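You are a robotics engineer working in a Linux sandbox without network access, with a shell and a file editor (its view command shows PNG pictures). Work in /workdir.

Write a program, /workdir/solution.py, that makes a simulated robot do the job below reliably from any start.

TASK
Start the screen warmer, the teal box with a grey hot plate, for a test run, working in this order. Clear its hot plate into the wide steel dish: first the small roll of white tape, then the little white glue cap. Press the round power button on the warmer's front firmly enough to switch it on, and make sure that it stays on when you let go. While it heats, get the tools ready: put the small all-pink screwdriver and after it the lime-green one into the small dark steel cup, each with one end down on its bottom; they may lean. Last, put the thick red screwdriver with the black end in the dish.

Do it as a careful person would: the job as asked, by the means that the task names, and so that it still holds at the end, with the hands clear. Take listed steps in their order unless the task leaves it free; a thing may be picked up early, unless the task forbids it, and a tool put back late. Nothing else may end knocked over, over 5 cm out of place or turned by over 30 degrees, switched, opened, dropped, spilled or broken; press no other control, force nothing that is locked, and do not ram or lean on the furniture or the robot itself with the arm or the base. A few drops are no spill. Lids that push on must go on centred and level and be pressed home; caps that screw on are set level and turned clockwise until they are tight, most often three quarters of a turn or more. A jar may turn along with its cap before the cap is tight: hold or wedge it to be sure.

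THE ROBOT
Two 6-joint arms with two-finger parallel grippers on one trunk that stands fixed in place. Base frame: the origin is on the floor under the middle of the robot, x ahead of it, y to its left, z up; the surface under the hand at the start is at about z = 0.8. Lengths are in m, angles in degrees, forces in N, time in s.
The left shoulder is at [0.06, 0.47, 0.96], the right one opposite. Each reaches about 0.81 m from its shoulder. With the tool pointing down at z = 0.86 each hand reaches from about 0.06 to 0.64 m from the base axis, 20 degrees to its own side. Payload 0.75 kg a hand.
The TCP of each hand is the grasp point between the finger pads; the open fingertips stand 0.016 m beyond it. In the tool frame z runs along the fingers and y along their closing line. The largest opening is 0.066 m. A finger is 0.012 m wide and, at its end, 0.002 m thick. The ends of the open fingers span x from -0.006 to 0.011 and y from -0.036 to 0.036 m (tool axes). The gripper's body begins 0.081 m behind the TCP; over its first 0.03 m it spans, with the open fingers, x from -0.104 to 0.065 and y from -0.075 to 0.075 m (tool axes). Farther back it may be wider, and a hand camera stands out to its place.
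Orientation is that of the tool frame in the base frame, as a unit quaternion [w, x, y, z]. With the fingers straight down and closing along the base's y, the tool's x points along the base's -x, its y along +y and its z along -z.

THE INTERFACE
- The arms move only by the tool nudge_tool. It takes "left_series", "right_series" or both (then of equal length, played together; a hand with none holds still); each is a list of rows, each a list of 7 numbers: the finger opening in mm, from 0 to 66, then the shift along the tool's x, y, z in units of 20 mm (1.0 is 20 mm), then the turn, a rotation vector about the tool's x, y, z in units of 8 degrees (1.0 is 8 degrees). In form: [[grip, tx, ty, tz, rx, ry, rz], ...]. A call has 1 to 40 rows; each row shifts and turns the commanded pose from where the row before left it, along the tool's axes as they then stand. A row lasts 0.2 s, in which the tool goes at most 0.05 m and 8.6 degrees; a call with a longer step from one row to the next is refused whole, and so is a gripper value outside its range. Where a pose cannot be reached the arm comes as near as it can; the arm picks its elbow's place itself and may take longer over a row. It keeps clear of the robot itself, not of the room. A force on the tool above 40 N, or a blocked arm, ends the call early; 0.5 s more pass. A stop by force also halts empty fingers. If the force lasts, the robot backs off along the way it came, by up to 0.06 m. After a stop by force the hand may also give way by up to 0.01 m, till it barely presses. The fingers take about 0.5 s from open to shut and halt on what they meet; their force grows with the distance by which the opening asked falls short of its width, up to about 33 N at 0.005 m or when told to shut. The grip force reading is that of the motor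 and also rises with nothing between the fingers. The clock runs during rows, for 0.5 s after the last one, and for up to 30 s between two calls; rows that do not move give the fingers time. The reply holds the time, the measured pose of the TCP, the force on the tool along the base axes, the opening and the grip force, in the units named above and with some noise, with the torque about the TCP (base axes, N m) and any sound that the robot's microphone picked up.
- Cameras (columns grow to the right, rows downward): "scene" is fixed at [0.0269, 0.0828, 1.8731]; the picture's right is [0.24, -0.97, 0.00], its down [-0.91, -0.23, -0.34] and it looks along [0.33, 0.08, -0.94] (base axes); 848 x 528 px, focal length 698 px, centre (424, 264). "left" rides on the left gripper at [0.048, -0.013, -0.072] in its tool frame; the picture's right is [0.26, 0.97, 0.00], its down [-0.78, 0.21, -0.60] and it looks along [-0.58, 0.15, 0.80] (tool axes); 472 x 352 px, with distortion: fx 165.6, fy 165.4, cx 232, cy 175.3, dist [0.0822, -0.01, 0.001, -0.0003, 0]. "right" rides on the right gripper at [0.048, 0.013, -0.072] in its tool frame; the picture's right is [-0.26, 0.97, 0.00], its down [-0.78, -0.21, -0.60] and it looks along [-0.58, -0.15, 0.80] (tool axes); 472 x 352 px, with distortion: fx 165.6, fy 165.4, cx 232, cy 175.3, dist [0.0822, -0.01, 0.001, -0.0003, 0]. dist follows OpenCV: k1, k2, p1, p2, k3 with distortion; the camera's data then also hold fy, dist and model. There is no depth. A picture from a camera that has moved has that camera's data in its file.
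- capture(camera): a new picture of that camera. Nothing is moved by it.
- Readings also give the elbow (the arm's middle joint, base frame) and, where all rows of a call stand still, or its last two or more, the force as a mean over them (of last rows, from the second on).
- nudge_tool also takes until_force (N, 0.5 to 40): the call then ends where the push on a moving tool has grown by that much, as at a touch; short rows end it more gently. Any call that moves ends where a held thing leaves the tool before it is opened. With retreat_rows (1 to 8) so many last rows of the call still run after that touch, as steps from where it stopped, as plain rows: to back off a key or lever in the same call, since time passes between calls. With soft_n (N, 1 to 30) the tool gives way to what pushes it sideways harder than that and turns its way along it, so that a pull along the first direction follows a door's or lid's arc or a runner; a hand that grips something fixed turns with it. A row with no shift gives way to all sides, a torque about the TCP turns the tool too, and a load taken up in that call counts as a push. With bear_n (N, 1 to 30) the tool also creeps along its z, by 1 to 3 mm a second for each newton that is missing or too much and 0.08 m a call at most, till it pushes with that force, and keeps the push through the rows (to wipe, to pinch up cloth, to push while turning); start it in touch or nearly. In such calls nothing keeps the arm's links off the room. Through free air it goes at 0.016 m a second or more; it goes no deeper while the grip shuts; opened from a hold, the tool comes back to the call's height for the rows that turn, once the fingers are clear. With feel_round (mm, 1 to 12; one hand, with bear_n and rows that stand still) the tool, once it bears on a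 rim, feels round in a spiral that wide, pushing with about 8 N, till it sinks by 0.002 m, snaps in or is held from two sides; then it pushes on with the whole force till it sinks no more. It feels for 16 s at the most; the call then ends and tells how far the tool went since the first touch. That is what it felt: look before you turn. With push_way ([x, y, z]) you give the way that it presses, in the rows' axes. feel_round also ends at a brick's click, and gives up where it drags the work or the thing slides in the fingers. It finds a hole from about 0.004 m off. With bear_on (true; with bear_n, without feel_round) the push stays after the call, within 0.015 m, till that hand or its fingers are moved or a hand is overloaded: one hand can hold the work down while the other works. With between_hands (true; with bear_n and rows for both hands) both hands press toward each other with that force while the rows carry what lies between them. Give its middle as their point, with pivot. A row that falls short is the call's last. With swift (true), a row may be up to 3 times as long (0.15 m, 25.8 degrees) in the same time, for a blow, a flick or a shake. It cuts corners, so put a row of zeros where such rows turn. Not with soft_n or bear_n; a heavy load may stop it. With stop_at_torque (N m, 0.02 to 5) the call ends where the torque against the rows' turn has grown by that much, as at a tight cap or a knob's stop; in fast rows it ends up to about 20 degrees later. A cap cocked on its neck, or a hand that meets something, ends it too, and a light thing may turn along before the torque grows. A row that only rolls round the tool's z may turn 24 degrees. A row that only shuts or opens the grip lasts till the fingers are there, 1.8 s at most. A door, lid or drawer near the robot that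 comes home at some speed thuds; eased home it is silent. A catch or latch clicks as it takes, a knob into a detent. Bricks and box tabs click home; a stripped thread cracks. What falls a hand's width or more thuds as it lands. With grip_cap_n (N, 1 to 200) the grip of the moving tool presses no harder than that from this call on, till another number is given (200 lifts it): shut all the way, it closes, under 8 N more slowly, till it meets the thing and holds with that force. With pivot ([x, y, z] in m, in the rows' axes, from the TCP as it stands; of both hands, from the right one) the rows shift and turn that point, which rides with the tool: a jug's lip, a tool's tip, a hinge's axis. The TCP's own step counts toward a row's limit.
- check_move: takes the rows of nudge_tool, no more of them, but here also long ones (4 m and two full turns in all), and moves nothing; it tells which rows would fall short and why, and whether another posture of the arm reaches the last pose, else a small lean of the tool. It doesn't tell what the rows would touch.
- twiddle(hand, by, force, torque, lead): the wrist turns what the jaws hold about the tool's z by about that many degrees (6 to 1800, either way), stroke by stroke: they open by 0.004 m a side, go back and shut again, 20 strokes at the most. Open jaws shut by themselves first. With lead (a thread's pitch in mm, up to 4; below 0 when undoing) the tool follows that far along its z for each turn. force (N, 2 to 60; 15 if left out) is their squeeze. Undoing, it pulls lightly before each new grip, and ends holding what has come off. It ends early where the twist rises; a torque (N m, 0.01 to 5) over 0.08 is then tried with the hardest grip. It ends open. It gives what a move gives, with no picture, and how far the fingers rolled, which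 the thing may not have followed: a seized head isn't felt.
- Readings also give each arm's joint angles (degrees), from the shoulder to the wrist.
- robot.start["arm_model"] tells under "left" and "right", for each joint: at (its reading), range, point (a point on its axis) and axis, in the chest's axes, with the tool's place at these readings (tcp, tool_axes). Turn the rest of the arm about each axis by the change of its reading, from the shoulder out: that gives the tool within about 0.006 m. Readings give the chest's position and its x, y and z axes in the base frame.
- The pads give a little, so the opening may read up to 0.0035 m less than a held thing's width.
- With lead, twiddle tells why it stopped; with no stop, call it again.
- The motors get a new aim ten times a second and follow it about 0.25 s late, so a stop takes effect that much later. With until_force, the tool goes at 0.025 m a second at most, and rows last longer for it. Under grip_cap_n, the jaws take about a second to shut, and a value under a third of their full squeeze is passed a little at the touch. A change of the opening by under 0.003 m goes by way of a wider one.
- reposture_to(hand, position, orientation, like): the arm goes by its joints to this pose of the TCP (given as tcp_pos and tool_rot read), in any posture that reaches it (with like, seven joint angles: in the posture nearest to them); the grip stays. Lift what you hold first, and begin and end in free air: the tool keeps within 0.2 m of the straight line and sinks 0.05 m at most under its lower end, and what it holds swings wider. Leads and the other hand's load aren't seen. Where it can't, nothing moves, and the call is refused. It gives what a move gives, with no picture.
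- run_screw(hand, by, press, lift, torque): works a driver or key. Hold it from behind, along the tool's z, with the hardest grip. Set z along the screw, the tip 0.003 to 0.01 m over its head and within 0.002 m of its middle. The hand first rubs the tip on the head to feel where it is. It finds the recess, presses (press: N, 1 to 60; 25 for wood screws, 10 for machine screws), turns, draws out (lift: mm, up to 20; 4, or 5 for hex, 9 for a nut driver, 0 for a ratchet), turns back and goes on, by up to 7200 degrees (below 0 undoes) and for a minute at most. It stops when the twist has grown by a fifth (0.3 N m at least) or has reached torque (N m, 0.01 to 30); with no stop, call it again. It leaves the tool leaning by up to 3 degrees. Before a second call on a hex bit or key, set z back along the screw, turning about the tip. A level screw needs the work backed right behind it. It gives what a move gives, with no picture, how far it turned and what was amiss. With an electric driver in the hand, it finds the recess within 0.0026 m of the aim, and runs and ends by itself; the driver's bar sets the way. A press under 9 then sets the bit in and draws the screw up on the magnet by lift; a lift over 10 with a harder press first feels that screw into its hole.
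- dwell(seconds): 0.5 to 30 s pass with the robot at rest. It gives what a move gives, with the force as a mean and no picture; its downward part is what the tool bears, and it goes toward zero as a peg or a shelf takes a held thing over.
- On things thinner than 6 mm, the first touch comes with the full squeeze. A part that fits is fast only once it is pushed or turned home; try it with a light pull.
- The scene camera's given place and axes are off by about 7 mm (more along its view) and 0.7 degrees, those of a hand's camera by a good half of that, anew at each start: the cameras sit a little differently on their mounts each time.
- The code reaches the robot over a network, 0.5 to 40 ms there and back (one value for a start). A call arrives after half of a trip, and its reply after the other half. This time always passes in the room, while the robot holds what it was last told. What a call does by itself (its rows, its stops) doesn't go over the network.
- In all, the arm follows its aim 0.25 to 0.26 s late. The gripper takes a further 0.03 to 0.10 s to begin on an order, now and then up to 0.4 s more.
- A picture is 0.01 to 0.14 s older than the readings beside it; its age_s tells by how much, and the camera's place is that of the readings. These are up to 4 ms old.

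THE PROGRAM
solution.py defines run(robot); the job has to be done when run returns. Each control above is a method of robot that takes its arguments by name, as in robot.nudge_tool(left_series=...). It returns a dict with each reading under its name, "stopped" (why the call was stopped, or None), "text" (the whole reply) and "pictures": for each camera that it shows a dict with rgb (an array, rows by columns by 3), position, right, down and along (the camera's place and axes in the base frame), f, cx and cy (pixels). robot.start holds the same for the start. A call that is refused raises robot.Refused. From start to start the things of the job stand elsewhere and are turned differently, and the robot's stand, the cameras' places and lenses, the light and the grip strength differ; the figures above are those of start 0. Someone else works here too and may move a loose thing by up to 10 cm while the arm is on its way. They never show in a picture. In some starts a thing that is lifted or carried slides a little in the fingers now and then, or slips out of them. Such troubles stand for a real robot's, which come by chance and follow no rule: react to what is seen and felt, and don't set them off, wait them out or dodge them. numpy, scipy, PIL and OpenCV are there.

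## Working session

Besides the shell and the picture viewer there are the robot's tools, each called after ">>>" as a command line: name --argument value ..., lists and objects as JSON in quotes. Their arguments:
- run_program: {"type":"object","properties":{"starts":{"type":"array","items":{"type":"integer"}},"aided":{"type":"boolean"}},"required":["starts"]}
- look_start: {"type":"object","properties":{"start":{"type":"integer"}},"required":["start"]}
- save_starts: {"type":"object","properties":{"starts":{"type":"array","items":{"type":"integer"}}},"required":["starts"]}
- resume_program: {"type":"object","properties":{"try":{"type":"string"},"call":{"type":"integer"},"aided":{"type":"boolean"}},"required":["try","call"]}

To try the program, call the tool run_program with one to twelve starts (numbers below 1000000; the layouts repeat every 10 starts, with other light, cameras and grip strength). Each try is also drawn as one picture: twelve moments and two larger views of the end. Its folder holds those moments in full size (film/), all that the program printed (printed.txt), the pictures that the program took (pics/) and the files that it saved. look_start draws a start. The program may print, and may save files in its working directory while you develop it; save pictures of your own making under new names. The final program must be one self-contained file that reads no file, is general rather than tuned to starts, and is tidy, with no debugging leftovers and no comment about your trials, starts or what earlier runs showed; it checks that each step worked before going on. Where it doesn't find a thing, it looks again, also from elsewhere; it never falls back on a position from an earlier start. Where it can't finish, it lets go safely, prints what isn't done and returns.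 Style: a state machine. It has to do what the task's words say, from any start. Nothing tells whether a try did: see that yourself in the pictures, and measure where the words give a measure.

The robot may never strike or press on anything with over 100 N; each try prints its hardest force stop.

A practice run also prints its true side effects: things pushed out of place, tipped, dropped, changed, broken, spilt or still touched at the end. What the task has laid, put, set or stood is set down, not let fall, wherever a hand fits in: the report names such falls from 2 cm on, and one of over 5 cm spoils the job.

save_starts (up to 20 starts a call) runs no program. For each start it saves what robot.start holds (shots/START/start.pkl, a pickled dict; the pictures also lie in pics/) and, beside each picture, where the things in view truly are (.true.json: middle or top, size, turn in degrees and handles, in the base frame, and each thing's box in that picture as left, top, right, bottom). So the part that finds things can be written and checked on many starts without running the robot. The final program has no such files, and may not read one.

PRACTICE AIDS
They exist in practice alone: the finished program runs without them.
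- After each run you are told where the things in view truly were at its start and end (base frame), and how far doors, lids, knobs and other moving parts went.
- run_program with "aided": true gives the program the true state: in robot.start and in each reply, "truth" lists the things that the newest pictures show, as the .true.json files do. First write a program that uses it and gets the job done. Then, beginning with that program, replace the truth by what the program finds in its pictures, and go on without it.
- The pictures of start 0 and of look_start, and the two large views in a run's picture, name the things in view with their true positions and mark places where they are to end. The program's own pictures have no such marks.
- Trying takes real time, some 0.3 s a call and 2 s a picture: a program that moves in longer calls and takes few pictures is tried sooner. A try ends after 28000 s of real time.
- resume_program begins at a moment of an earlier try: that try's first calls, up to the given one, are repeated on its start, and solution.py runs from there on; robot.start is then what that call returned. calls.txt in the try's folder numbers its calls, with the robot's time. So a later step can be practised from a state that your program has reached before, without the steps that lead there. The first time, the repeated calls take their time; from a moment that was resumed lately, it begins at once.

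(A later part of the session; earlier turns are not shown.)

```bash
cd /workdir && cat dev/src/07*.py
```

```text
# -------------------------------------------------------------------------- perception


@functools.lru_cache(maxsize=120)
def cue_image(view, cue, blur):
    """A view's edges, as doubled angles with a length up to 1, or its likeness to a colour."""
    if blur:
        image = cv2.GaussianBlur(cue_image(view, cue, 0), None, blur)
        return image * np.float32(np.hypot(1, blur / 2)) if cue == "edge" else image
    image = cv2.GaussianBlur(view.rgb.astype(np.float32) / 255, None, 0.6)
    if cue == "edge":
        image = np.sqrt(image + 0.02)
        dx, dy = (cv2.Sobel(image, -1, *order, scale=1 / 8) for order in ((1, 0), (0, 1)))
        xx, yy, xy = (np.mean(p, axis=2) * view.clear for p in (dx * dx, dy * dy, dx * dy))
        scale = 0.6 * (xx + yy) + cv2.GaussianBlur(xx + yy, None, 2) + 0.004**2
        return cv2.GaussianBlur(np.dstack([yy - xx, -2 * xy]) / scale[..., None], None, 0.5)
    grey = cv2.cvtColor(image, cv2.COLOR_RGB2GRAY)
    if cue == "around":
        return cv2.resize(ndimage.percentile_filter(grey[1::3, 1::3], 78, 11), grey.shape[::-1])
    if cue == "gleam":
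        excess = grey / (cue_image(view, "around", 0) + 0.01) - 1
        return cue_image(view, "white", 0) * np.clip(excess / 0.1, 0, 1)
    hsv = cv2.split(cv2.cvtColor(image, cv2.COLOR_RGB2HSV))
    hsv = (np.where(hsv[0] > 270, hsv[0] - 360, hsv[0]), *hsv[1:])
    likeness = view.clear
    for values, (low, high), softness in zip(hsv, COLOURS[cue], (10, 0.15, 0.1)):
        inside = np.minimum(values - low, high - values) / softness
        likeness = likeness * np.clip(inside + 0.5, 0, 1)
    return likeness


def evidence(shape, poses, view, blur):
    """For each pose: the agreement of edges and of colours, and the share of each in view."""
    camera = np.einsum("ni,nij->nj", view.position - poses[:, :3, 3], poses[:, :3, :3])
    if shape.round:
        spin = rotation(heading_of(camera)[:, None] * UP)
        poses = make_pose(poses[:, :3, 3], poses[:, :3, :3] @ spin)
        camera = np.einsum("ni,nij->nj", camera, spin)
    blur = blur / np.median(view.pixel_size(poses[:, :3, 3]))
    blur = 0 if blur < 0.7 else min(2 ** round(np.log2(blur)), 8)
    sums = np.zeros((3, 2, len(poses)))
    for cue, marks in shape.marks.items():
        points, values, *normals = marks.transpose(1, 0, 2)
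        facing = np.maximum(*(camera @ n.T - np.sum(n * points, axis=1) for n in normals)) > 0
        pixels = view.project(carry(poses, points))
        seen = facing * lookup(view.clear, pixels)
        found = lookup(cue_image(view, cue, blur), pixels)
        if cue == "gleam":
            # Nothing can outshine a glare, so there the outline has to do.
            seen *= lookup(cue_image(view, "around", 0), pixels) < 0.9
        if cue == "edge":
            run = view.project(carry(poses, points + 0.5 * MM * values)) - pixels
            x, y = run[..., 0], run[..., 1]
            found = (found[..., 0] * (x * x - y * y) + found[..., 1] * 2 * x * y)
            found, weight = found / (x * x + y * y + 1e-9), np.ones(len(points))
        else:
            found, weight = found * values[:, 0], np.maximum(values[:, 0], 0)
        sums[:, int(cue != "edge")] += np.sum(found * seen, 1), seen @ weight, facing @ weight
    return sums[:2] / np.maximum(sums[2], 1)


def weigh(shape, poses, views, blur=0.0):
    """The evidence of all views together; nearer views count for more."""
    total = np.zeros((2, 2, len(poses)))
    for view in views:
        pixels = view.project(poses[:, :3, 3])
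        margin = max(shape.radius, shape.length / 2) / view.pixel_size(poses[:, :3, 3])
        size = np.array(view.clear.shape[::-1]) / 2
        shown = np.flatnonzero(np.max(np.abs(pixels - size) - size, axis=1) < margin.clip(0, 200))
        for first in range(0, len(shown), 2000):
            some = shown[first : first + 2000]
            weight = MM / np.maximum(view.pixel_size(poses[some, :3, 3]), 0.7 * MM)
            total[..., some] += evidence(shape, poses[some], view, blur) * weight
    return total


def merit(shape, poses, views, blur=0.0):
    """The mean agreement, toned down where little of the thing is seen.

    In sharp pictures a colour counts only as far as the outline bears it out.
    """
    agreement, seen = weigh(shape, poses, views, blur)
    seen += min(0.05 + 0.1 * len(views), 0.4)
    outline = agreement[0] / seen[0]
    if len(shape.marks) == 1:
        return outline
    return np.minimum(agreement.sum(axis=0) / seen.sum(axis=0), 1.0 if blur else 2 * outline)


def refine(shape, pose, views, freedom, stiffness=0.004):
    """The pose near this one that fits the views best.

    Each row of the freedom is a change of pose of about the size that is to be expected.
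    """
    shares, spread = np.zeros(len(freedom)), 1.0
    for blur in (min(2.5 * MM, shape.radius / 4), 1.0 * MM, 0.0):
        def score(trials):
            poses = nudged(pose, trials @ freedom)
            return merit(shape, poses, views, blur) - stiffness * np.sum(trials**2, axis=1)

        shares, best = maximise(score, shares, spread, rounds=5, count=64)
        spread *= 0.45
    return nudged(pose, shares @ freedom), best


def resting(shape, places, heading, lean):
    """Poses in which the shape's lower end is at these places and just touches down."""
    axes = axis_axes(heading, lean)
    middle = places + axes[..., 2] * np.sign(axes[..., 2:, 2].round(6)) * shape.length / 2
    middle[..., 2] = places[..., 2] + shape.depth_below(lean)
    return make_pose(middle, axes)


def showing_colour(shape, poses, views):
    """Those of the poses at which some view shows the shape's main colour."""
    if shape.colour is None:
        return poses
    points = carry(poses, shape.probe[None])[:, 0]
    likeness = [view.sample(cue_image(view, shape.colour, 1), points) for view in views]
    return poses[np.max(likeness, axis=0) > 0.3]


def best_match(shape, seeds, views, freedom, tries=4):
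    """Refines the most promising seeds; gives the best pose and its merit."""
    if not len(seeds):
        return None, 0.0
    blur = 1.2 * MM if shape is CAP else max(2.5 * MM, shape.radius / 25)
    merits = merit(shape, seeds, views, blur)
    size = max(shape.length / 2, shape.radius)
    matches = []
    for _ in range(tries):
        seed = seeds[np.argmax(merits)]
        matches.append(refine(shape, seed, views, freedom(shape, seed)))
        apart = np.linalg.norm(seeds[:, :3, 3] - seed[:3, 3], axis=1) / size
        turned = np.linalg.norm(seeds[:, :3, 2] - seed[:3, 2], axis=1)
        merits[apart + turned < 0.6] = -1
    return max(matches, key=lambda match: match[1])


def match_load(shape, tool, held, view):
    """The pose of a held thing in the tool frame, where it has plainly slid or swivelled.

    One view says little about the pose, so the old one stands unless it is clearly worse.
    """
    freedom = np.zeros((5, 6))
    freedom[:3, :3] = tool[:3, :3].T * [[3 * MM], [MM], [2 * MM]]
    freedom[3:, 3:] = tool[:3, 1:3].T * [[3 * DEG], [DEG]]
    old, old_merit = refine(shape, tool @ held, [view], freedom / 2)
    slide, swivel = grid(span(0.3 * shape.length, 4 * MM), span(80 * DEG, 8 * DEG))
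    swivel = rotation(swivel[:, None] * (0, 1, 0))
    seeds = tool @ make_pose(TIP - swivel @ TIP, swivel) @ held
    seeds = shifted(seeds, slide[:, None] * seeds[:, :3, 2])
    new, new_merit = best_match(shape, seeds, [view], lambda *_: freedom, tries=3)
    # A pose that hides behind the fingers fits easily; it has to explain more as well.
    shown = evidence(shape, np.array([old, new]), view, 0)[0].sum(axis=0)
    dbg('load', shape.name, round(old_merit, 2), round(new_merit, 2), shown, difference(np.linalg.inv(tool) @ new, held) / ([MM] * 3 + [DEG] * 3), view.index)
    _STASH.append((shape.name, tool @ held, -2, [view.index]))
    if new_merit > max(old_merit + 0.1, shape.least_merit) and shown[1] > 1.2 * shown[0]:
        dbg('SLID')
        return np.linalg.inv(tool) @ new
    return held


class Bench:
    """Where the things were last seen, and what room they leave."""

    LOW, HIGH = np.array([0.15, -0.85]), np.array([0.85, 0.95])

    def __init__(self):
        self.table = NOMINAL_TABLE_Z
        self.poses = {}
        self.doubted = set()
        self.first_view = None

    def knows(self, shape):
        return shape in self.poses and shape not in self.doubted

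    def middle(self, shape):
        return self.poses[shape][:3, 3]

    def local(self, shape, points):
        return (points - self.middle(shape)) @ self.poses[shape][:3, :3]

    def over(self, holder, points):
        """Tells which points are above the warmer or within a vessel's rim."""
        if holder not in self.poses:
            return np.zeros(points.shape[:-1], bool)
        flat = self.local(holder, points)[..., :2]
        if holder is WARMER:
            return np.all(np.abs(flat) < WARMER.PLATE[:2], axis=-1)
        return np.linalg.norm(flat, axis=-1) < holder.radius

    def holders(self):
        return [holder for holder in (WARMER, DISH, CUP) if holder in self.poses]

    def holder_at(self, place):
        """The warmer or vessel that a thing at this place rests in, or None for the table."""
        return next((holder for holder in self.holders() if self.over(holder, place)), None)

    def ground(self, points):
        """The height of what a thing would rest on at these places."""
        height = np.full(points.shape[:-1], self.table)
        for holder in self.holders():
            height[self.over(holder, points)] = self.middle(holder)[2] + holder.floor
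        return height

    def distance(self, points, shapes):
        """For each set of points, its least distance from these shapes, up to 0.1 m."""
        nearest = np.full(points.shape[:-2], 0.1)
        for shape in shapes:
            size = np.hypot(shape.radius, shape.length / 2)
            offset = points - self.middle(shape)
            near = np.einsum("...i,...i", offset, offset) < (size + 0.05) ** 2
            distance = np.full(near.shape, 0.1)
            distance[near] = shape.distance(self.local(shape, points[near]))
            nearest = np.minimum(nearest, distance.min(axis=-1))
        return nearest

    def seeds(self, shape, holder, upright, centre, reach):
        """Batches of poses in which the shape might rest there, near the centre if given."""
        step = 10 * MM if shape is WARMER else 2 * MM if shape is CAP else 4 * MM
        low, high = self.LOW, self.HIGH
        if centre is not None:
            low, high = centre[:2] - reach, centre[:2] + reach
        places = Sheet(low, high, self.table, step).points.reshape(-1, 3)
        if isinstance(shape, Solid):
            places[:, 2] = self.ground(places)
            places = places[self.over(holder, places) if holder else places[:, 2] == self.table]
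        headings, leans = [0.0], [0.0]
        if shape is WARMER:
            headings = np.arange(90, 270, 6) * DEG
        elif not upright:
            headings, leans = np.arange(0, 360, 10 if shape.slender else 24) * DEG, [90 * DEG]
            if shape.slender and isinstance(holder, Vessel):
                leans = holder.leans
        for heading, lean in itertools.product(headings, leans):
            yield resting(shape, places, heading, lean)

    @staticmethod
    def freedom(shape, pose, view=None):
        """The ways in which a resting thing may differ from the pose that stands for it.

        Given a single view, they are only those that it shows well.
        """
        shifts, turns = np.diag([3 * MM, 3 * MM, 2.5 * MM]), []
        if view is not None:
            shifts = 3 * MM * np.linalg.svd([view.position - pose[:3, 3]])[2][1:]
        leaning = lean_of(pose) > 5 * DEG
        if leaning or shape is WARMER:
            turns.append((4 if shape is WARMER or shape.slender else 12) * DEG * UP)
        if leaning and view is None:
            turns.append(4 * DEG * unit(np.cross(UP, pose[:3, 2])))
        return block_diag(shifts, np.reshape(turns, (-1, 3)))

    def unhidden(self, shape, holder, views):
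        """The views with those bodies masked that would hide the shape where it rests."""
        if isinstance(shape, Vessel):
            others = [thing for thing in self.contents(shape) if thing.slender]
        elif isinstance(holder, Vessel):
            return [v.without(holder.near_wall(self.poses[holder], v.position)) for v in views]
        elif holder or shape is WARMER:
            return views
        else:
            others = self.holders()
        bodies = [carry(self.poses[other], other.hull) for other in others]
        return [view.without(bodies) for view in views]

    def newly_there(self, poses, views):
        """Drops the poses at which the scene camera sees no change since the start."""
        points = poses[:, :3, 3]
        for view in views:
            if view.camera == "scene":
                change = cv2.blur(cv2.absdiff(view.rgb, self.first_view.rgb), (3, 3)).max(axis=2)
                seen = view.sample(view.clear * self.first_view.clear, points) > 0.9
                return poses[~seen | (view.sample(change, points) > 20)]
        return poses

    def match_on(self, shape, holder, views, centre=None, reach=0.0):
        """The best pose of the shape on this ground, and its merit.

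        A small thing on its side fits more by chance, and has to fit better for that.
        """
        clear, matches = self.unhidden(shape, holder, views), []
        small = shape in (TAPE, CAP)
        for upright in (True, False) if small else (not shape.slender,):
            batches = self.seeds(shape, holder, upright, centre, reach)
            seeds = np.concatenate([showing_colour(shape, batch, clear) for batch in batches])
            if small and holder is None:
                seeds = self.newly_there(seeds, views)
            if isinstance(holder, Vessel):
                room = holder.room_inside(self.local(holder, carry(seeds, shape.spine)))
                seeds = seeds[room.min(axis=1) > 0]
            pose, quality = best_match(shape, seeds, clear, self.freedom)
            matches.append((pose, quality - 0.1 * (small and not upright)))
        dbg_match(shape, holder, matches, views)
        return max(matches, key=lambda match: match[1])

    def match_in_place(self, shape, views):
        """The best pose of the shape close to where it was last seen, and its merit."""
        pose = self.poses[shape]
        freedom = self.freedom(shape, pose, views[0] if len(views) == 1 else None)
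        views = self.unhidden(shape, self.holder_at(pose[:3, 3]), views)
        return refine(shape, pose, views, freedom)

    def match(self, shape, views, centre=None, reach=0.13):
        """A pose of the shape that fits the views, or else the best there is, and its merit.

        A loose thing is looked for on the same ground as the centre first. The place where
        it was last seen is favoured, unless that is in doubt.
        """
        expected, others = None, []
        if isinstance(shape, Solid):
            expected = None if centre is None else self.holder_at(centre)
            others = [holder for holder in (None, *self.holders()) if holder is not expected]
        matches = [self.match_on(shape, expected, views, centre, reach)]
        if self.knows(shape):
            pose, quality = self.match_in_place(shape, views)
            dbg('in place', shape.name, round(quality, 2), (pose - self.poses[shape])[:3, 3] / MM)
            matches.append((pose, quality + 0.05))
        if centre is None or max(match[1] for match in matches) < shape.least_merit:
            matches += [self.match_on(shape, holder, views, centre, reach) for holder in others]
        return max(matches, key=lambda match: match[1])

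    def contents(self, holder):
        things = [shape for shape in self.poses if isinstance(shape, Solid)]
        return [thing for thing in things if self.holder_at(self.middle(thing)) is holder]

    def note(self, shape, pose, quality):
        """Takes the pose over if it is good enough, and else doubts the old one.

        A vessel takes its contents along.
        """
        if quality < shape.least_merit:
            self.doubted.add(shape)
            return False
        self.doubted.discard(shape)
        for thing in self.contents(shape):
            shift = (pose[:3, 3] - self.middle(shape)) * (1, 1, 0)
            self.poses[thing] = shifted(self.poses[thing], shift)
        self.poses[shape] = pose
        return True

    def update(self, shape, views, centre=None, reach=0.13):
        """Notes where the shape is if the views show it well enough; tells whether they do."""
        return self.note(shape, *self.match(shape, views, centre, reach))

    def follow(self, shape, view):
        """Brings the shape's place up to date; tells whether the view shows it still there."""
        pose, quality = self.match_in_place(shape, [view])
        dbg('follow', shape.name, round(quality, 2), (pose - self.poses[shape])[:3, 3] / MM, view.index)
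        _STASH.append((shape.name, pose, quality, [view.index]))
        return self.note(shape, pose, quality)

    def gone(self, shape, view):
        """Tells whether the view has the shape's place in plain sight, without the shape."""
        pose = self.poses[shape]
        clear = self.unhidden(shape, self.holder_at(pose[:3, 3]), [view])[0]
        if evidence(shape, pose[None], clear, 0)[1, 0, 0] < 0.6:
            return False
        quality = self.match_in_place(shape, [view])[1]
        dbg('gone?', shape.name, round(quality, 2), view.index)
        return quality < 0.85 * shape.least_merit

    def rests_in(self, thing, vessel):
        """Tells whether the thing is within the vessel, with its lowest part on the bottom."""
        skin = self.local(vessel, carry(self.poses[thing], thing.skin))
        lowest = skin[np.argmin(skin[:, 2])]
        return np.hypot(*lowest[:2]) < vessel.radius and lowest[2] < vessel.floor + 10 * MM

    def match_button(self, views):
        """The button's pose on the warmer's front, and its merit."""
        warmer = self.poses[WARMER]
        places = np.column_stack(grid(
            WARMER.BODY[0] + Button.STANDOFF, span(0.1, 2 * MM), span(0.026, 2 * MM)
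        ))
        seeds = warmer @ make_pose(places, axis_axes(0.0, 90 * DEG))
        freedom = np.hstack([seeds[0, :3, :3].T, np.zeros((3, 3))]) * [[2 * MM], [2 * MM], [MM]]
        return best_match(BUTTON, seeds, views, lambda *_: freedom)


def display_lit(button, view):
    """Tells whether bright digits show in the display that lies beside the button."""
    points = carry(button, Button.DISPLAY)
    seen = view.sample(view.clear, points) > 0.9
    if seen.mean() < 0.6:
        raise Setback("the warmer's display is hidden")
    brightness = view.sample(view.rgb, points)[seen].max(axis=1).astype(float)
    dbg('display', np.percentile(brightness, [10, 50, 90, 95]), view.index)
    dark, bright = np.percentile(brightness, (10, 90))
    return bright > dark + 70
```

```bash
cd /workdir && cat dev/src/08*.py
```

```text
# ---------------------------------------------------------------------------- planning

PAD_X = 3 * MM
CLUTTER = 15 * MM
HIGH_LEVEL = 0.22
HOVER = 55 * MM
GRASP_GAP = 14 * MM
RELEASE_GAP = 8 * MM
MOST_COST = 6.0


@dataclass
class Load:
    """A thing in the fingers, its pose in the tool frame, and the tool's as it was taken."""

    shape: Solid
    pose: np.ndarray
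    taken_at: np.ndarray
    setbacks: int = 0


def shortfall(room, wanted):
    """Zero with as much room as is wanted, one with none, and more beyond that."""
    return np.maximum(1 - room / wanted, 0) ** 2


def backed(pose, distance):
    """The tool's pose after drawing back along the fingers."""
    return shifted(pose, -distance * pose[..., :3, 2])


@functools.lru_cache(maxsize=32)
def hand_skin(opening):
    """Points on the fingertips, on the rest of the fingers, and on the hand's body."""
    heights, widths, thickness = (np.array(c)[::-1] for c in zip(*FINGER_SECTIONS))
    z = FINGERTIP - np.array([0, 4, 8, 13, 18, 23, 28, 34, 41, 48, 55, 62, 72, 84]) * MM
    low, high, thick = (np.interp(z, heights, v) for v in (*widths.T, thickness))
    fingers = np.concatenate([
        np.column_stack([low + share * (high - low), sign * (opening / 2 + out * thick), z])
        for share, out in ((0, 0), (1, 0), (0, 1), (0.5, 1), (1, 1))
        for sign in (-1, 1)
    ])
    body = np.concatenate([
        box_corners([np.linspace(a, b, int((b - a) / gap) + 2) for a, b in box])
        for box, gap in zip(HAND_BOXES, (0.03, 0.015, 0.04, 0.1))
    ])
    tips = fingers[:, 2] > FINGERTIP - 10 * MM
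    return fingers[tips], fingers[~tips], body


def grip_width(shape, height):
    """The widest that the thing is between pads that are set at this height on its axis."""
    return 2 * np.max(shape.radius_at(np.add.outer(height, span(4 * MM, 2 * MM))), axis=-1)


class Planner:
    """Finds poses and paths for one arm among the things on the bench."""

    def __init__(self, arm, bench):
        self.arm = arm
        self.chain = arm.chain
        self.bench = bench

    def others(self, *shapes):
        return [shape for shape in self.bench.poses if shape not in shapes]

    def reaches(self, shape):
        return np.linalg.norm((self.bench.middle(shape) - self.chain.shoulder)[:2]) < 0.76

    def strain(self, poses):
        """The cost of poses near the arm's limits, or with a hand that doesn't point down."""
        joints = self.chain.inverse(poses) - self.arm.offsets
        tilt = np.pi - lean_of(poses)
        cost = 2 * shortfall(self.chain.margin(joints) - 2 * DEG, 7 * DEG)
        cost += 2 * shortfall(self.chain.bend(joints) - 27 * DEG, EASY_BEND - 27 * DEG)
        cost += shortfall(85 * DEG - tilt, 30 * DEG)
        return np.max(cost + 0.03 * (tilt**2 + 0.3 * joints[..., 3] ** 2), axis=-1)

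    def room(self, poses, opening, without=None):
        """How much room the hand has at each pose; the fingertips may be near the ground."""
        bench, shapes = self.bench, self.others(without)
        tips, fingers, body = (carry(poses, skin) for skin in hand_skin(round(opening, 3)))
        return np.min([
            bench.distance(tips, self.others(without, WARMER)),
            bench.distance(fingers, shapes),
            bench.distance(body, shapes) - 4 * MM,
            body[..., 2].min(axis=-1) - bench.table - CLUTTER,
        ], axis=0)

    def crowding(self, poses, opening, without=None, wanted=9 * MM):
        return 2 * shortfall(self.room(poses, opening, without).min(axis=-1), wanted)

    def free_room(self, poses, opening):
        """How far the hand and its load are from the things and from the table's clutter."""
        arm = self.arm
        skin = list(hand_skin(round(opening, 3)))
        if arm.load:
            skin.append(carry(arm.load.pose, arm.load.shape.skin))
        points = carry(poses, np.concatenate(skin))
        above = points[..., 2].min(axis=-1) - self.bench.table - CLUTTER
        return np.minimum(above, self.bench.distance(points, self.others()))

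    @staticmethod
    def choose(rough, fine, bounds, start=None):
        """The values within the bounds at which both costs together are least, and that sum.

        The rough cost is cheap, and sifts many random trials before the fine one is taken.
        """
        low, high = np.transpose(bounds)

        def score(shares):
            values = low + np.clip(shares, 0, 1) * (high - low)
            outside = np.sum(np.abs(shares - np.clip(shares, 0, 1)), axis=1)
            return -(rough(values) + fine(values) + outside)

        shares = np.random.default_rng(0).random((500 * len(low) ** 2, len(low)))
        shares = shares[np.argsort(rough(low + shares * (high - low)))[: 100 * len(low)]]
        starts = list(shares[np.argsort(-score(shares))[: len(low)]])
        if start is not None:
            starts.append((start - low) / np.maximum(high - low, 1e-9))
        for spread, rounds, kept in ((0.07, 1, 3), (0.03, 2, 1)):
            climbs = [maximise(score, s, spread, rounds * len(low), count=48) for s in starts]
            climbs.sort(key=lambda climb: -climb[1])
            starts = [shares for shares, _ in climbs[:kept]]
        shares, best = climbs[0]
        return low + np.clip(shares, 0, 1) * (high - low), -best

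    def route(self, goal, high):
        """Sets of joint angles that lead up, across and down to the goal.

        A high route clears whatever may stand on the bench, a low one the known things.
        """
        ends = np.array([self.arm.pose, goal])
        first, last = self.arm.joints, self.chain.inverse(goal)
        bends = np.minimum(self.chain.bend(np.array([first, last])), EASY_BEND)
        lowest = ends[:, 2, 3].min()
        if high:
            lowest = self.bench.table + HIGH_LEVEL + FINGERTIP
        routes = []
        for height in lowest + np.array([0, 0.03, 0.06, 0.1, 0.15]):
            raised = shifted(ends, np.maximum(height - ends[:, 2:3, 3], 0) * UP)
            raised = self.chain.drawn_in(raised, bends)
            limits = self.chain.limits + np.outer((1, 0.5, 3, 1, 3, 1), (6 * DEG, -6 * DEG))
            waypoints = np.array([*np.clip(self.chain.inverse(raised), *limits.T), last])
            poses = self.chain.forward(joint_path([first, *waypoints], 16))
            room = self.free_room(poses, self.arm.opening)
            # Close to either end, the route need not have more room than that end has.
            apart = np.linalg.norm(poses[:, None, :3, 3] - ends[:, :3, 3], axis=2)
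            wanted = np.min(np.minimum(room[[0, -1]] - 3 * MM + 0.25 * apart, 0.035), axis=1)
            routes.append((min(np.min(room - wanted), 0), waypoints))
            if routes[-1][0] == 0:
                break
        spare, waypoints = max(routes, key=lambda route: route[0])
        if spare < -0.02:
            raise Setback(f"no clear way for the {self.arm.side} arm")
        return waypoints

    def viewpoint(self, target, distance, sight):
        """A pose from which the hand camera sees the target, about along this sight line."""
        camera = HAND_CAMERA - (0, 0.013 * self.arm.outward, 0)
        # The line of sight passes the fingertips, and stays beside what they hold.
        ahead = unit([-0.2, (-0.3 if self.arm.load else 0.12) * self.arm.outward, 1])

        def poses(values):
            axes = tool_axes(values[:, 0], values[:, 1])
            offset = np.einsum("nij,nj->ni", axes, camera + values[:, 2:] * ahead)
            return make_pose(target - offset, axes)

        def rough(values):
            pose = poses(values)
            askew = np.sum((pose[:, :3, :3] @ ahead - sight) ** 2, axis=1)
            return self.strain(pose[:, None]) + 2 * askew + (values[:, 2] / distance - 1) ** 2

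        def fine(values):
            opening = self.arm.opening if self.arm.load else FULL_OPENING
            return 3 * shortfall(self.free_room(poses(values), opening), 0.035)

        bounds = [(-np.pi, np.pi), (-40 * DEG, 60 * DEG), (distance, distance + 0.15)]
        values, cost = self.choose(rough, fine, bounds)
        return poses(values[None])[0], cost

    def press(self, button):
        """A pose that has the shut fingertips on the button."""
        def poses(values):
            axes = tool_axes(heading_of(-button[:3, 2]) + values[:, 0], values[:, 1])
            pose = make_pose(button[:3, 3] - axes @ TIP, axes)
            return np.stack([shifted(pose, d * button[:3, 2]) for d in (0.0, 0.03)], axis=1)

        values, cost = self.choose(
            lambda values: self.strain(poses(values)) + values[:, 0] ** 2,
            lambda values: self.crowding(poses(values), 0.0, wanted=12 * MM),
            np.array([(-30, 30), (35, 65)]) * DEG,
        )
        return poses(values[None])[0, 0], cost


class Transfer:
    """How an arm takes a thing and sets it into a vessel.

    A grasp is given by the pads' height on the thing's axis, the fingers' angle to that
    axis and their roll about it; with a flip the hand is turned half round. A placement
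    is given by the place of the thing's lower end in the vessel, the heading and lean of
    its axis, and the hand's roll about it.
    """

    def __init__(self, planner, thing, vessel, flip):
        self.planner = planner
        self.bench = planner.bench
        self.thing = thing
        self.vessel = vessel
        self.flip = rotation(flip * np.pi * UP)
        self.grasp = self.placement = None
        self.upright = not thing.slender and lean_of(self.bench.poses[thing]) < 45 * DEG

    def grasp_bounds(self):
        heights = self.thing.balance + np.array([-0.18, 0.18]) * self.thing.length
        angles, rolls = ((0, 60), (-180, 180)) if self.upright else ((35, 145), (-40, 40))
        return np.array([heights, np.multiply(angles, DEG), np.multiply(rolls, DEG)])

    def placement_bounds(self):
        leans, rolls = ((0, 0), (0, 0)) if self.upright else ((90, 90), (-60, 60))
        if self.thing.slender:
            leans = (10, 50) if self.vessel is CUP else (92, 108)
        floor = (-self.vessel.floor_radius, self.vessel.floor_radius)
        return np.vstack([floor, floor, np.array([(-180, 180), leans, rolls]) * DEG])

    def opening(self, gap):
        return float(grip_width(self.thing, self.thing.balance)) + gap

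    def grasp_poses(self, grasps):
        """Tool poses that reach as far round the thing as the ground under it allows."""
        thing, pose = self.thing, self.bench.poses[self.thing]
        height, angle, roll = grasps.T
        axes = pose[:3, :3] @ tool_axes(roll, angle) @ self.flip
        tool = make_pose(carry(pose, height[:, None] * UP) - axes @ (PAD_X, 0, FINGERTIP), axes)
        tips = carry(tool, hand_skin(round(self.opening(GRASP_GAP), 3))[0])
        spare = tips[..., 2].min(axis=1) - carry(pose, thing.skin)[:, 2].min() - 2 * MM
        depth = np.minimum(spare / np.maximum(-axes[:, 2, 2], 0.3), min(thing.radius, 9 * MM))
        return backed(tool, -depth[:, None]), depth

    def grasp_pose(self):
        return self.grasp_poses(self.grasp[None])[0][0]

    def held(self, tools, grasps):
        """The thing's poses in the tool frame, rolled so that their y axes lie along the tool's."""
        pose = self.bench.poses[self.thing] @ make_pose(np.zeros(3), rotation(grasps[:, 2:] * UP))
        return np.linalg.inv(tools) @ pose

    def placed(self, placements):
        """The thing's poses from where it is set down up to where it enters the vessel."""
        vessel, (heading, lean, roll) = self.vessel, placements[:, 2:].T
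        floor = vessel.floor + 2 * MM
        offset = np.column_stack([placements[:, :2], np.full(len(placements), floor)])
        pose = resting(self.thing, self.bench.middle(vessel) + offset, heading, lean)
        pose = pose @ make_pose(np.zeros(3), rotation(roll[:, None] * UP))
        entry = (vessel.length / 2 - vessel.floor + 25 * MM) * UP
        if vessel is CUP:
            entry = entry - offset * (1, 1, 0)
        return np.stack([shifted(pose, s * entry) for s in (0, 0.25, 0.6, 1)], axis=1)

    def place_stops(self, placements, held):
        """The tool's poses from where it lets go up to the vessel's mouth, then two on its way out.

        The fingers leave the cup along their own line, lest they lift what stands in it.
        """
        tools = self.placed(placements) @ np.linalg.inv(held)[..., None, :, :]
        way_out = unit(UP * (1.0 if self.vessel is DISH else 0.15) - tools[:, :1, :3, 2])
        return np.hstack([tools, *(shifted(tools[:, :1], d * way_out) for d in (0.025, 0.05))])

    def stops(self, held):
        return self.place_stops(self.placement[None], held)[0]

    def wall_room(self, points):
        return self.vessel.room_inside(self.bench.local(self.vessel, points)).min(axis=-1)

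    def rough_placing(self, placements, held):
        thing, vessel = self.thing, self.vessel
        pose = self.placed(placements)[:, 0]
        spine = carry(pose, thing.spine)
        cost = shortfall(self.wall_room(spine), 6 * MM) + 0.3 * placements[:, 4] ** 2
        cost += self.planner.strain(self.place_stops(placements, held)[:, [0, 3]])
        dish = self.bench.middle(DISH)
        if not thing.slender:
            # Small things keep to one half of the dish and leave the other to a long one.
            sideways = np.cross(UP, unit(dish - self.planner.chain.shoulder))
            return cost + 1.5 * shortfall(placements[:, :2] @ sideways[:2], thing.radius + 0.025)
        if vessel is CUP:
            # A lean to the front suits both arms, but must not bar the way to the dish.
            cost += 0.15 * (1 - np.cos(placements[:, 2]))
            cost += shortfall(np.linalg.norm((spine[:, -1] - dish)[:, :2], axis=1) - 0.12, 0.1)
        else:
            cost += np.sum((pose[:, :2, 3] - dish[:2]) ** 2, axis=1) / 0.04**2
        # The lower the thing's weight is let go of, the less it has left to fall.
        rise = (pose[:, 2, 3] + thing.balance * pose[:, 2, 2]) - self.bench.middle(vessel)[2]
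        return cost + 30 * (rise - vessel.floor - (0.05 if vessel is CUP else 0.02))

    def fine_placing(self, placements, held):
        bench, thing, vessel = self.bench, self.thing, self.vessel
        others = self.planner.others(thing, vessel)
        skin = carry(self.placed(placements), thing.skin)
        cost = 2 * shortfall(self.wall_room(skin[:, :3]).min(axis=1), 6 * MM)
        # Nothing else may be in its way, nor under it, where it could come to rest on it.
        floor = bench.middle(vessel)[2] + vessel.floor
        sunk = [skin[:, :1] - s * (skin[:, :1, :, 2:] - floor) * UP for s in (0.2, 0.4, 0.6, 0.8)]
        apart = bench.distance(np.concatenate([skin, *sunk], axis=1), others).min(axis=1)
        stops = self.place_stops(placements, held)
        opening = self.opening(RELEASE_GAP)
        cost += self.planner.crowding(stops, opening, thing)
        tips = carry(stops[:, 0], hand_skin(round(opening, 3))[0])
        cost += 2 * shortfall(tips[..., 2].min(axis=1) - floor + 2.7 * MM, 3 * MM)
        return cost + 1.5 * shortfall(apart, 6 * MM)

    def plan(self):
        """Chooses the grasp and the placement together; gives their cost."""
        thing, planner = self.thing, self.planner

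        def rough(values):
            tools, depth = self.grasp_poses(values[:, :3])
            cost = planner.strain(np.stack([tools, backed(tools, HOVER)], axis=1))
            cost += 2 * shortfall(depth, min(thing.radius, 7 * MM)) + 3 * tools[:, 2, 1] ** 2
            cost += 3 * ((values[:, 0] - thing.balance) / thing.length) ** 2
            # The hand camera should see a long thing from the side.
            end_on = tools[:, :3, :3] @ unit(TIP - HAND_CAMERA) @ self.bench.poses[thing][:3, 2]
            cost += 0.4 * thing.slender * end_on**4
            return cost + self.rough_placing(values[:, 3:], self.held(tools, values[:, :3]))

        def fine(values):
            tools = self.grasp_poses(values[:, :3])[0]
            stops = np.stack([backed(tools, s * HOVER) for s in (0, 0.4, 1)], axis=1)
            cost = planner.crowding(stops, self.opening(GRASP_GAP), thing)
            return cost + self.fine_placing(values[:, 3:], self.held(tools, values[:, :3]))

        bounds = np.vstack([self.grasp_bounds(), self.placement_bounds()])
        values, cost = planner.choose(rough, fine, bounds)
        self.grasp, self.placement = values[:3], values[3:]
        return cost

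    def placing_cost(self, held):
        placement = self.placement[None]
        return (self.rough_placing(placement, held) + self.fine_placing(placement, held))[0]

    def replan(self, held):
        """Chooses the placement anew for the thing as it sits in the hand; gives its cost."""
        self.placement, cost = self.planner.choose(
            lambda values: self.rough_placing(values, held),
            lambda values: self.fine_placing(values, held),
            self.placement_bounds(), start=self.placement,
        )
        return cost
```

```bash
cd /workdir && cat dev/src/09*.py dev/src/10*.py
```

```text
# ---------------------------------------------------------------------------- scouting

# Stations, as in Arm.station. The tour shows the bench with the wrist in many postures.
PARKING = (65, 0.24, 0.28, 0, 0)
TOUR = (
    (25, 0.30, 0.28, 0, 0),
    (15, 0.38, 0.24, -50, 10),
    (-10, 0.30, 0.32, 45, -10),
    (-25, 0.42, 0.23, -90, 0),
    (-30, 0.40, 0.23, -150, 0),
    (-40, 0.36, 0.25, 60, 15),
    (-45, 0.52, 0.22, 0, 25),
    (-55, 0.42, 0.23, -45, -15),
)
TEXTURED_AREA = np.array([[0.2, -0.8], [1.1, 1.0]])


class Scout:
    """Leads the hands about the bench and keeps track of the things with the cameras."""

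    def __init__(self, rig):
        self.rig = rig
        self.bench = Bench()
        self.planners = {arm: Planner(arm, self.bench) for arm in rig.arms.values()}
        self.arm = rig.arms["right"]

    def move(self, arm, goal):
        far = np.linalg.norm(difference(goal, arm.pose)[:2]) > 0.2
        arm.swing(self.planners[arm].route(goal, high=far and not arm.load))
        dbg('moved', arm.side, goal[:3, 3], difference(goal, arm.pose) / ([MM] * 3 + [DEG] * 3))

    def park(self, but=None):
        """Takes the arms out of the scene camera's sight and out of each other's way."""
        for arm in sorted(self.planners, key=lambda arm: arm is not self.arm):
            station = arm.station(*PARKING)
            if arm is not but and np.linalg.norm(difference(station, arm.pose)[:3]) > 0.05:
                self.move(arm, station)

    def travel(self, arm, goal):
        """Makes this arm the working one, and takes its hand to the goal."""
        self.park(but=arm)
        self.arm = arm
        self.move(arm, goal)

    def look(self, camera=None):
        """A view, by default from the working hand, with the load masked as well."""
        view, load = self.rig.look(camera or self.arm.side), self.arm.load
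        if load:
            view.hide(carry(self.arm.pose @ load.pose, load.shape.hull), margin=4)
        return view

    def overview(self):
        self.park()
        return self.look("scene")

    def tour(self):
        views = []
        for arm in reversed(self.planners):
            for station in TOUR:
                self.travel(arm, arm.station(*station))
                views.append(self.look())
        return views

    def survey(self):
        """Calibrates the robot and notes where the things are."""
        bench = self.bench
        for arm in self.planners:
            arm.fold()
        bench.first_view = self.overview()
        views = [bench.first_view, *self.tour()]
        self.rig.calibration.fit(views, TEXTURED_AREA)
        bench.table = self.rig.calibration.table - 2 * MM
        holders = [WARMER, DISH, CUP]
        for shape in holders + [PINK, GREEN, RED]:
            pose, _ = bench.match(shape, views[:1])
            if pose is None or not bench.update(shape, views, pose[:3, 3], reach=0.01):
                bench.update(shape, views)
        bottoms = [bench.middle(s)[2] - s.length / 2 for s in holders if s in bench.poses]
        bench.table = np.median(bottoms + [bench.table])
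        dbg('table', bench.table, self.rig.calibration.table)
        if WARMER in bench.poses:
            views = self.scan_plate()
            for shape in (TAPE, CAP):
                bench.note(shape, *bench.match_on(shape, WARMER, views))

    def go_and_look(self, target, distance, turn, slant):
        """A view of the target from the robot's side, or from so far round and so aslant."""
        options = []
        for arm in sorted(self.planners, key=lambda arm: arm is not self.arm):
            sight = tool_axes(heading_of(target - arm.chain.shoulder) + turn, slant)[:, 2]
            options.append((*self.planners[arm].viewpoint(target, distance, sight), arm))
            if arm.load or options[-1][1] < 0.8:
                break
        pose, cost, arm = min(options, key=lambda option: option[1])
        dbg('viewpoint', arm.side, round(cost, 2), pose[:3, 3], pose[:3, 2])
        if cost > MOST_COST:
            raise Setback("no hand can get near enough to look")
        self.travel(arm, pose)
        if not arm.load and arm.grip < FULL_OPENING:
            arm.set_grip(FULL_OPENING)
        return self.look()

    def inspect(self, target, size):
        """Close views of a place from two sides."""
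        turns = np.array([-50, 50]) * DEG
        return [self.go_and_look(target, 0.13 + size, turn, 33 * DEG) for turn in turns]

    def scan_plate(self):
        """Close views of the hot plate's four quarters; its glare differs in each."""
        quarters = WARMER.PLATE * [(0.5, -0.5, 1), (0.5, 0.5, 1), (-0.5, 0.5, 1), (-0.5, -0.5, 1)]
        places, turns = carry(self.bench.poses[WARMER], quarters), (-50, -20, 20, 50)
        return [self.go_and_look(p, 0.16, t * DEG, 30 * DEG) for p, t in zip(places, turns)]

    def leads(self, shape):
        """Poses at which the shape may be, from ever wider searches."""
        bench = self.bench
        yield bench.poses.get(shape)
        if shape in (TAPE, CAP) and WARMER in bench.poses:
            yield bench.match_on(shape, WARMER, self.scan_plate())[0]
        centre = bench.middle(shape) if shape in bench.poses else None
        views = [self.overview()]
        for wider in (False, True):
            views += self.tour() if wider else []
            pose, quality = bench.match(shape, views, None if wider else centre, reach=0.3)
            if quality > 0.7 * shape.least_merit:
                yield pose

    def find(self, shape):
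        """Locates the shape, looking farther afield if need be; gives the close views of it."""
        size = max(shape.radius, shape.length / 2)
        for pose in self.leads(shape):
            views = []
            while pose is not None and len(views) < 4:
                place = pose[:3, 3]
                views += self.inspect(place, size)
                pose, quality = self.bench.match(shape, [*views, self.look("scene")], place)
                if pose is not None and np.linalg.norm(pose[:3, 3] - place) < 0.025:
                    break
            if views and self.bench.note(shape, pose, quality):
                return views
        raise Setback(f"the {shape.name} is not to be seen")

    def require(self, *shapes):
        """Finds those of the shapes whose places are unknown or in doubt."""
        for shape in shapes:
            if not self.bench.knows(shape):
                self.find(shape)

    def confirm(self, vessel):
        """Makes sure from close by where a vessel stands, and how its contents lie."""
        bench, moved = self.bench, False
        for _ in range(3):
            place = bench.middle(vessel)
            view = self.go_and_look(place, 0.13 + vessel.radius, 0.0, 30 * DEG)
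            views = [view, self.look("scene")]
            if bench.follow(vessel, view):
                for thing in bench.contents(vessel) if moved else ():
                    bench.update(thing, views, bench.middle(vessel), vessel.radius)
                return
            moved = bench.update(vessel, views, place)
            if not moved:
                break
        bench.doubted.add(vessel)
        raise Setback(f"the {vessel.name} is no longer where it was")

    def refresh(self):
        """Looks from above for things that have left their places."""
        bench, view = self.bench, self.look("scene")
        stowed = bench.contents(DISH) + bench.contents(CUP)
        for shape in (WARMER, DISH, CUP, PINK, GREEN, RED):
            if shape in bench.poses and shape not in stowed and bench.gone(shape, view):
                bench.update(shape, [view], bench.middle(shape))

    def find_button(self):
        """The button's pose, and a view of the warmer's front."""
        warmer = self.bench.poses[WARMER]
        front = carry(warmer, WARMER.BODY[:1, None] * np.eye(3)[:1])[0]
        turn = heading_of(-warmer[:3, 0]) - heading_of(front - self.arm.chain.shoulder)
        views = [self.go_and_look(front, 0.16, turn, 55 * DEG)]
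        button, _ = self.bench.match_button(views)
        between = carry(button, Button.DISPLAY.mean(axis=0, keepdims=True) / 2)[0]
        turn = heading_of(-warmer[:3, 0]) - heading_of(between - self.arm.chain.shoulder)
        views.append(self.go_and_look(between, 0.12, turn, 55 * DEG))
        button, quality = self.bench.match_button(views)
        dbg('button', quality, button[:3, 3], [v.index for v in views])
        _STASH.append((BUTTON.name, button, quality, [v.index for v in views]))
        if quality < BUTTON.least_merit:
            raise Setback("the power button is not to be seen")
        return button, views[-1]

    def check_load(self):
        """Makes sure that the hand still has its load; gives how far that has slid in it."""
        arm, load = self.arm, self.arm.load
        if not arm.holds():
            raise Setback(f"the {load.shape.name} slipped out of the fingers")
        if load.shape is CAP:
            return 0.0  # The fingers hide too much of it to tell.
        before = carry(load.pose, load.shape.hull)
        load.pose = match_load(load.shape, arm.pose, load.pose, self.rig.look(arm.side))
        return np.linalg.norm(carry(load.pose, load.shape.hull) - before, axis=1).max()


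# ----------------------------------------------------------------------------- the job

Errand = collections.namedtuple("Errand", "words thing vessel")
ERRANDS = (
    Errand("put the tape roll in the dish", TAPE, DISH),
    Errand("put the glue cap in the dish", CAP, DISH),
    Errand("switch the warmer on", BUTTON, None),
    Errand("put the pink screwdriver in the cup", PINK, CUP),
    Errand("put the lime-green screwdriver in the cup", GREEN, CUP),
    Errand("put the red screwdriver in the dish", RED, DISH),
)
SWITCHING = ERRANDS[2]
MOST_SETBACKS = 7


class State(enum.Enum):
    SURVEY = enum.auto()
    NEXT = enum.auto()
    FIND = enum.auto()
    PICK = enum.auto()
    CARRY = enum.auto()
    PUT = enum.auto()
    CHECK = enum.auto()
    PRESS = enum.auto()
    REVIEW = enum.auto()
    RECOVER = enum.auto()
    PUT_BACK = enum.auto()
    FINISH = enum.auto()
    DONE = enum.auto()


class Job:
    """The state machine. Each state is a method of the same name that gives the next one."""

    def __init__(self, robot):
        self.rig = Rig(robot)
        self.scout = Scout(self.rig)
        self.bench = self.scout.bench
        self.surveyed = False
        self.done = set()
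        self.errand = ERRANDS[0]
        self.setbacks = collections.Counter()
        self.transfer = None

    @property
    def arm(self):
        return self.scout.arm

    def undone(self):
        return [errand for errand in ERRANDS if errand not in self.done]

    def run(self):
        state = State.SURVEY
        while state is not State.DONE and self.setbacks[self.errand] < MOST_SETBACKS + 5:
            dbg('=====', state.name, self.errand.thing.name)
            try:
                state = getattr(self, state.name.lower())()
            except (Setback, self.rig.robot.Refused) as trouble:
                print(f"Setback while trying to {self.errand.words}: {trouble}")
                dbg('SETBACK', trouble)
                self.setbacks[self.errand] += 1
                state = State.RECOVER
        undone = "; ".join(errand.words for errand in self.undone())
        print(f"Not done: {undone}." if undone else "The job is done.")

    def survey(self):
        self.scout.survey()
        self.surveyed = True
        return State.NEXT

    def next(self):
        """Takes up the first errand that is not done."""
        self.errand = (self.undone() or [self.errand])[0]
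        if self.setbacks[self.errand] >= MOST_SETBACKS:
            return State.FINISH
        if not self.surveyed:
            return State.SURVEY
        if not self.undone():
            return State.REVIEW
        self.scout.refresh()
        return State.PRESS if self.errand is SWITCHING else State.FIND

    def find(self):
        """Locates the thing, its vessel, and what may be in the hand's way."""
        _, thing, vessel = self.errand
        self.scout.require(WARMER, DISH, vessel, *{CAP} - {thing})
        self.scout.find(thing)
        return State.CHECK if self.bench.rests_in(thing, vessel) else State.PICK

    def plan(self):
        """The easiest transfer of the thing that either arm can make."""
        _, thing, vessel = self.errand
        transfers = [
            Transfer(planner, thing, vessel, flip)
            for planner in self.scout.planners.values() if planner.reaches(thing)
            for flip in (0, 1)
        ]
        costs = [transfer.plan() for transfer in transfers]
        dbg('plans', np.round(costs, 2))
        if min(costs, default=np.inf) > MOST_COST:
            raise Setback(f"no hand can take the {thing.name} to the {vessel.name}")
        return transfers[np.argmin(costs)]

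    def pick(self):
        """Closes in on the thing under the hand camera's eye, grips it and lifts it."""
        thing = self.errand.thing
        transfer = self.transfer = self.plan()
        dbg('grasp', transfer.grasp / (MM, DEG, DEG), 'place', transfer.placement / (MM, MM, DEG, DEG, DEG))
        arm = transfer.planner.arm
        self.scout.travel(arm, backed(transfer.grasp_pose(), HOVER))
        arm.set_grip(transfer.opening(GRASP_GAP))
        for distance in (HOVER, 0.4 * HOVER):
            arm.steer(backed(transfer.grasp_pose(), distance), tries=1)
            if not self.bench.follow(thing, self.scout.look()):
                raise Setback(f"the {thing.name} is no longer where it was")
        for distance in (0.2 * HOVER, 0.0):
            if arm.steer(backed(transfer.grasp_pose(), distance), 0.025, tries=2) > 5 * MM:
                raise Setback(f"the fingers met something above the {thing.name}")
        arm.set_grip(0.0, grip_cap_n=25 if thing.slender else 15)
        dbg('gripped', arm.opening, transfer.opening(0), arm.reading('grip_force'))
        if not 0.55 * transfer.opening(0) < arm.opening < transfer.opening(4 * MM):
            self.bench.doubted.add(thing)
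            raise Setback(f"the fingers missed the {thing.name}")
        held = transfer.held(arm.pose[None], transfer.grasp[None])[0]
        held[1, 3] = 0
        arm.load = Load(thing, held, arm.pose)
        del self.bench.poses[thing]
        arm.rise(0.035)
        return State.CARRY

    def carry(self):
        self.scout.check_load()
        self.scout.confirm(self.errand.vessel)
        return State.PUT

    def put(self):
        """Lowers the load onto the vessel's bottom and lets go of it there."""
        arm, transfer, (_, thing, vessel) = self.arm, self.transfer, self.errand
        for _ in range(3):
            cost = transfer.replan(arm.load.pose)
            dbg('replan', round(cost, 2), transfer.placement / (MM, MM, DEG, DEG, DEG))
            if cost > MOST_COST:
                raise Setback(f"there is no room for the {thing.name} in the {vessel.name}")
            self.scout.travel(arm, transfer.stops(arm.load.pose)[3])
            slid = self.scout.check_load()
            if slid < 8 * MM and transfer.placing_cost(arm.load.pose) < cost + 0.5:
                break
        if self.bench.gone(vessel, self.scout.look()):
            raise Setback(f"the {vessel.name} is no longer where it was")
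        bottom, low, high, mouth, _, away = transfer.stops(arm.load.pose)
        for stop in (mouth, high, low):
            if arm.steer(stop, 0.03) > 7 * MM:
                raise Setback(f"the {thing.name} met something on its way down")
        arm.steer(bottom, 0.02, tries=1)
        self.release(away[:3, 3] - bottom[:3, 3])
        return State.CHECK

    def release(self, way_out):
        """Lets go of the load and draws the fingers back from it."""
        arm, load = self.arm, self.arm.load
        self.bench.poses[load.shape] = arm.pose @ load.pose
        self.bench.doubted.add(load.shape)
        _STASH.append((load.shape.name, arm.pose @ load.pose, -1, []))
        arm.load = None
        arm.set_grip(self.transfer.opening(RELEASE_GAP))
        arm.shift(way_out, 0.03)

    def verify(self, vessel, expected):
        """Looks into the vessel; of these errands, those whose things rest in it are done."""
        bench = self.bench
        views = self.scout.find(vessel)
        for errand in expected:
            seen = bench.update(errand.thing, views, bench.middle(vessel), vessel.radius)
            dbg('CHECK', errand.thing.name, seen, bench.rests_in(errand.thing, vessel))
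            if seen and bench.rests_in(errand.thing, vessel):
                self.done.add(errand)
            else:
                self.done.discard(errand)

    def check(self):
        """Makes sure that the thing is in its vessel, and that the earlier ones still are."""
        vessel = self.errand.vessel
        expected = [e for e in ERRANDS if e.vessel is vessel and e in {self.errand, *self.done}]
        self.verify(vessel, expected)
        for errand in expected:
            if errand not in self.done:
                raise Setback(f"the {errand.thing.name} is not seen resting in the {vessel.name}")
        return State.NEXT

    def push(self, button):
        """Presses the button in short steps until it clicks, and then right home."""
        arm, inward = self.arm, -button[:3, 2]
        touch, cost = self.scout.planners[arm].press(button)
        if cost > MOST_COST:
            raise Setback("no finger can get at the power button")
        self.scout.travel(arm, shifted(touch, -0.03 * inward))
        arm.set_grip(0.0, grip_cap_n=10)
        for distance in (0.016, 0.006):
            arm.steer(shifted(touch, -distance * inward), 0.03)
        for _ in range(8):
            error = difference(touch, arm.pose)[:3]
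            arm.shift((error - inward * (error @ inward)) / 2 + 1.5 * MM * inward)
            dbg('push', difference(arm.pose, touch)[:3] / MM, arm.reading('force'))
            if "click" in str(self.rig.readings.get("heard")):
                break
        arm.shift(3.5 * MM * inward)
        dbg('push home', difference(arm.pose, touch)[:3] / MM, arm.reading('force'))
        arm.shift(-0.035 * inward)

    def press(self):
        """Switches the warmer on, unless its display shows that it is on already."""
        self.scout.require(WARMER)
        button, view = self.scout.find_button()
        if not display_lit(button, view):
            self.done.discard(SWITCHING)
            viewpoint = self.arm.pose
            self.push(button)
            self.scout.travel(self.arm, viewpoint)
            self.arm.set_grip(FULL_OPENING)
            self.rig.pause(2)
            if not display_lit(button, self.scout.look()):
                raise Setback("the warmer did not stay on")
        self.done.add(SWITCHING)
        return State.NEXT

    def review(self):
        """Makes sure that what was done before the last errand still holds."""
        self.verify(CUP, [errand for errand in ERRANDS if errand.vessel is CUP])
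        self.press()
        if self.undone():
            raise Setback("an earlier step no longer holds")
        return State.FINISH

    def recover(self):
        """Takes stock of what the hand holds, and gets it clear."""
        arm = self.arm
        self.rig.pause(1)
        if arm.load and not arm.holds():
            self.bench.poses[arm.load.shape] = pose = arm.pose @ arm.load.pose
            pose[2, 3] = self.bench.ground(pose[None, :3, 3])[0] + arm.load.shape.radius
            self.bench.doubted.add(arm.load.shape)
            arm.load = None
        if not arm.load:
            arm.set_grip(max(arm.grip, arm.opening + RELEASE_GAP * (arm.grip == 0)))
            arm.shift(0.015 * unit(UP - arm.pose[:3, 2]))
            arm.rise(0.04)
            return State.NEXT
        arm.load.setbacks += 1
        arm.rise(0.04)
        retry = arm.load.setbacks == 1 and self.setbacks[self.errand] < MOST_SETBACKS
        return State.CARRY if retry and self.bench.knows(self.errand.vessel) else State.PUT_BACK

    def put_back(self):
        """Sets the load down where it was taken from."""
        arm = self.arm
        self.scout.travel(arm, shifted(arm.load.taken_at, 0.04 * UP))
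        arm.steer(shifted(arm.load.taken_at, 2 * MM * UP), 0.03, tries=1)
        self.release(0.04 * unit(UP - arm.pose[:3, 2]))
        return State.NEXT

    def finish(self):
        self.scout.park()
        return State.DONE


def run(robot):
    Job(robot).run()
```

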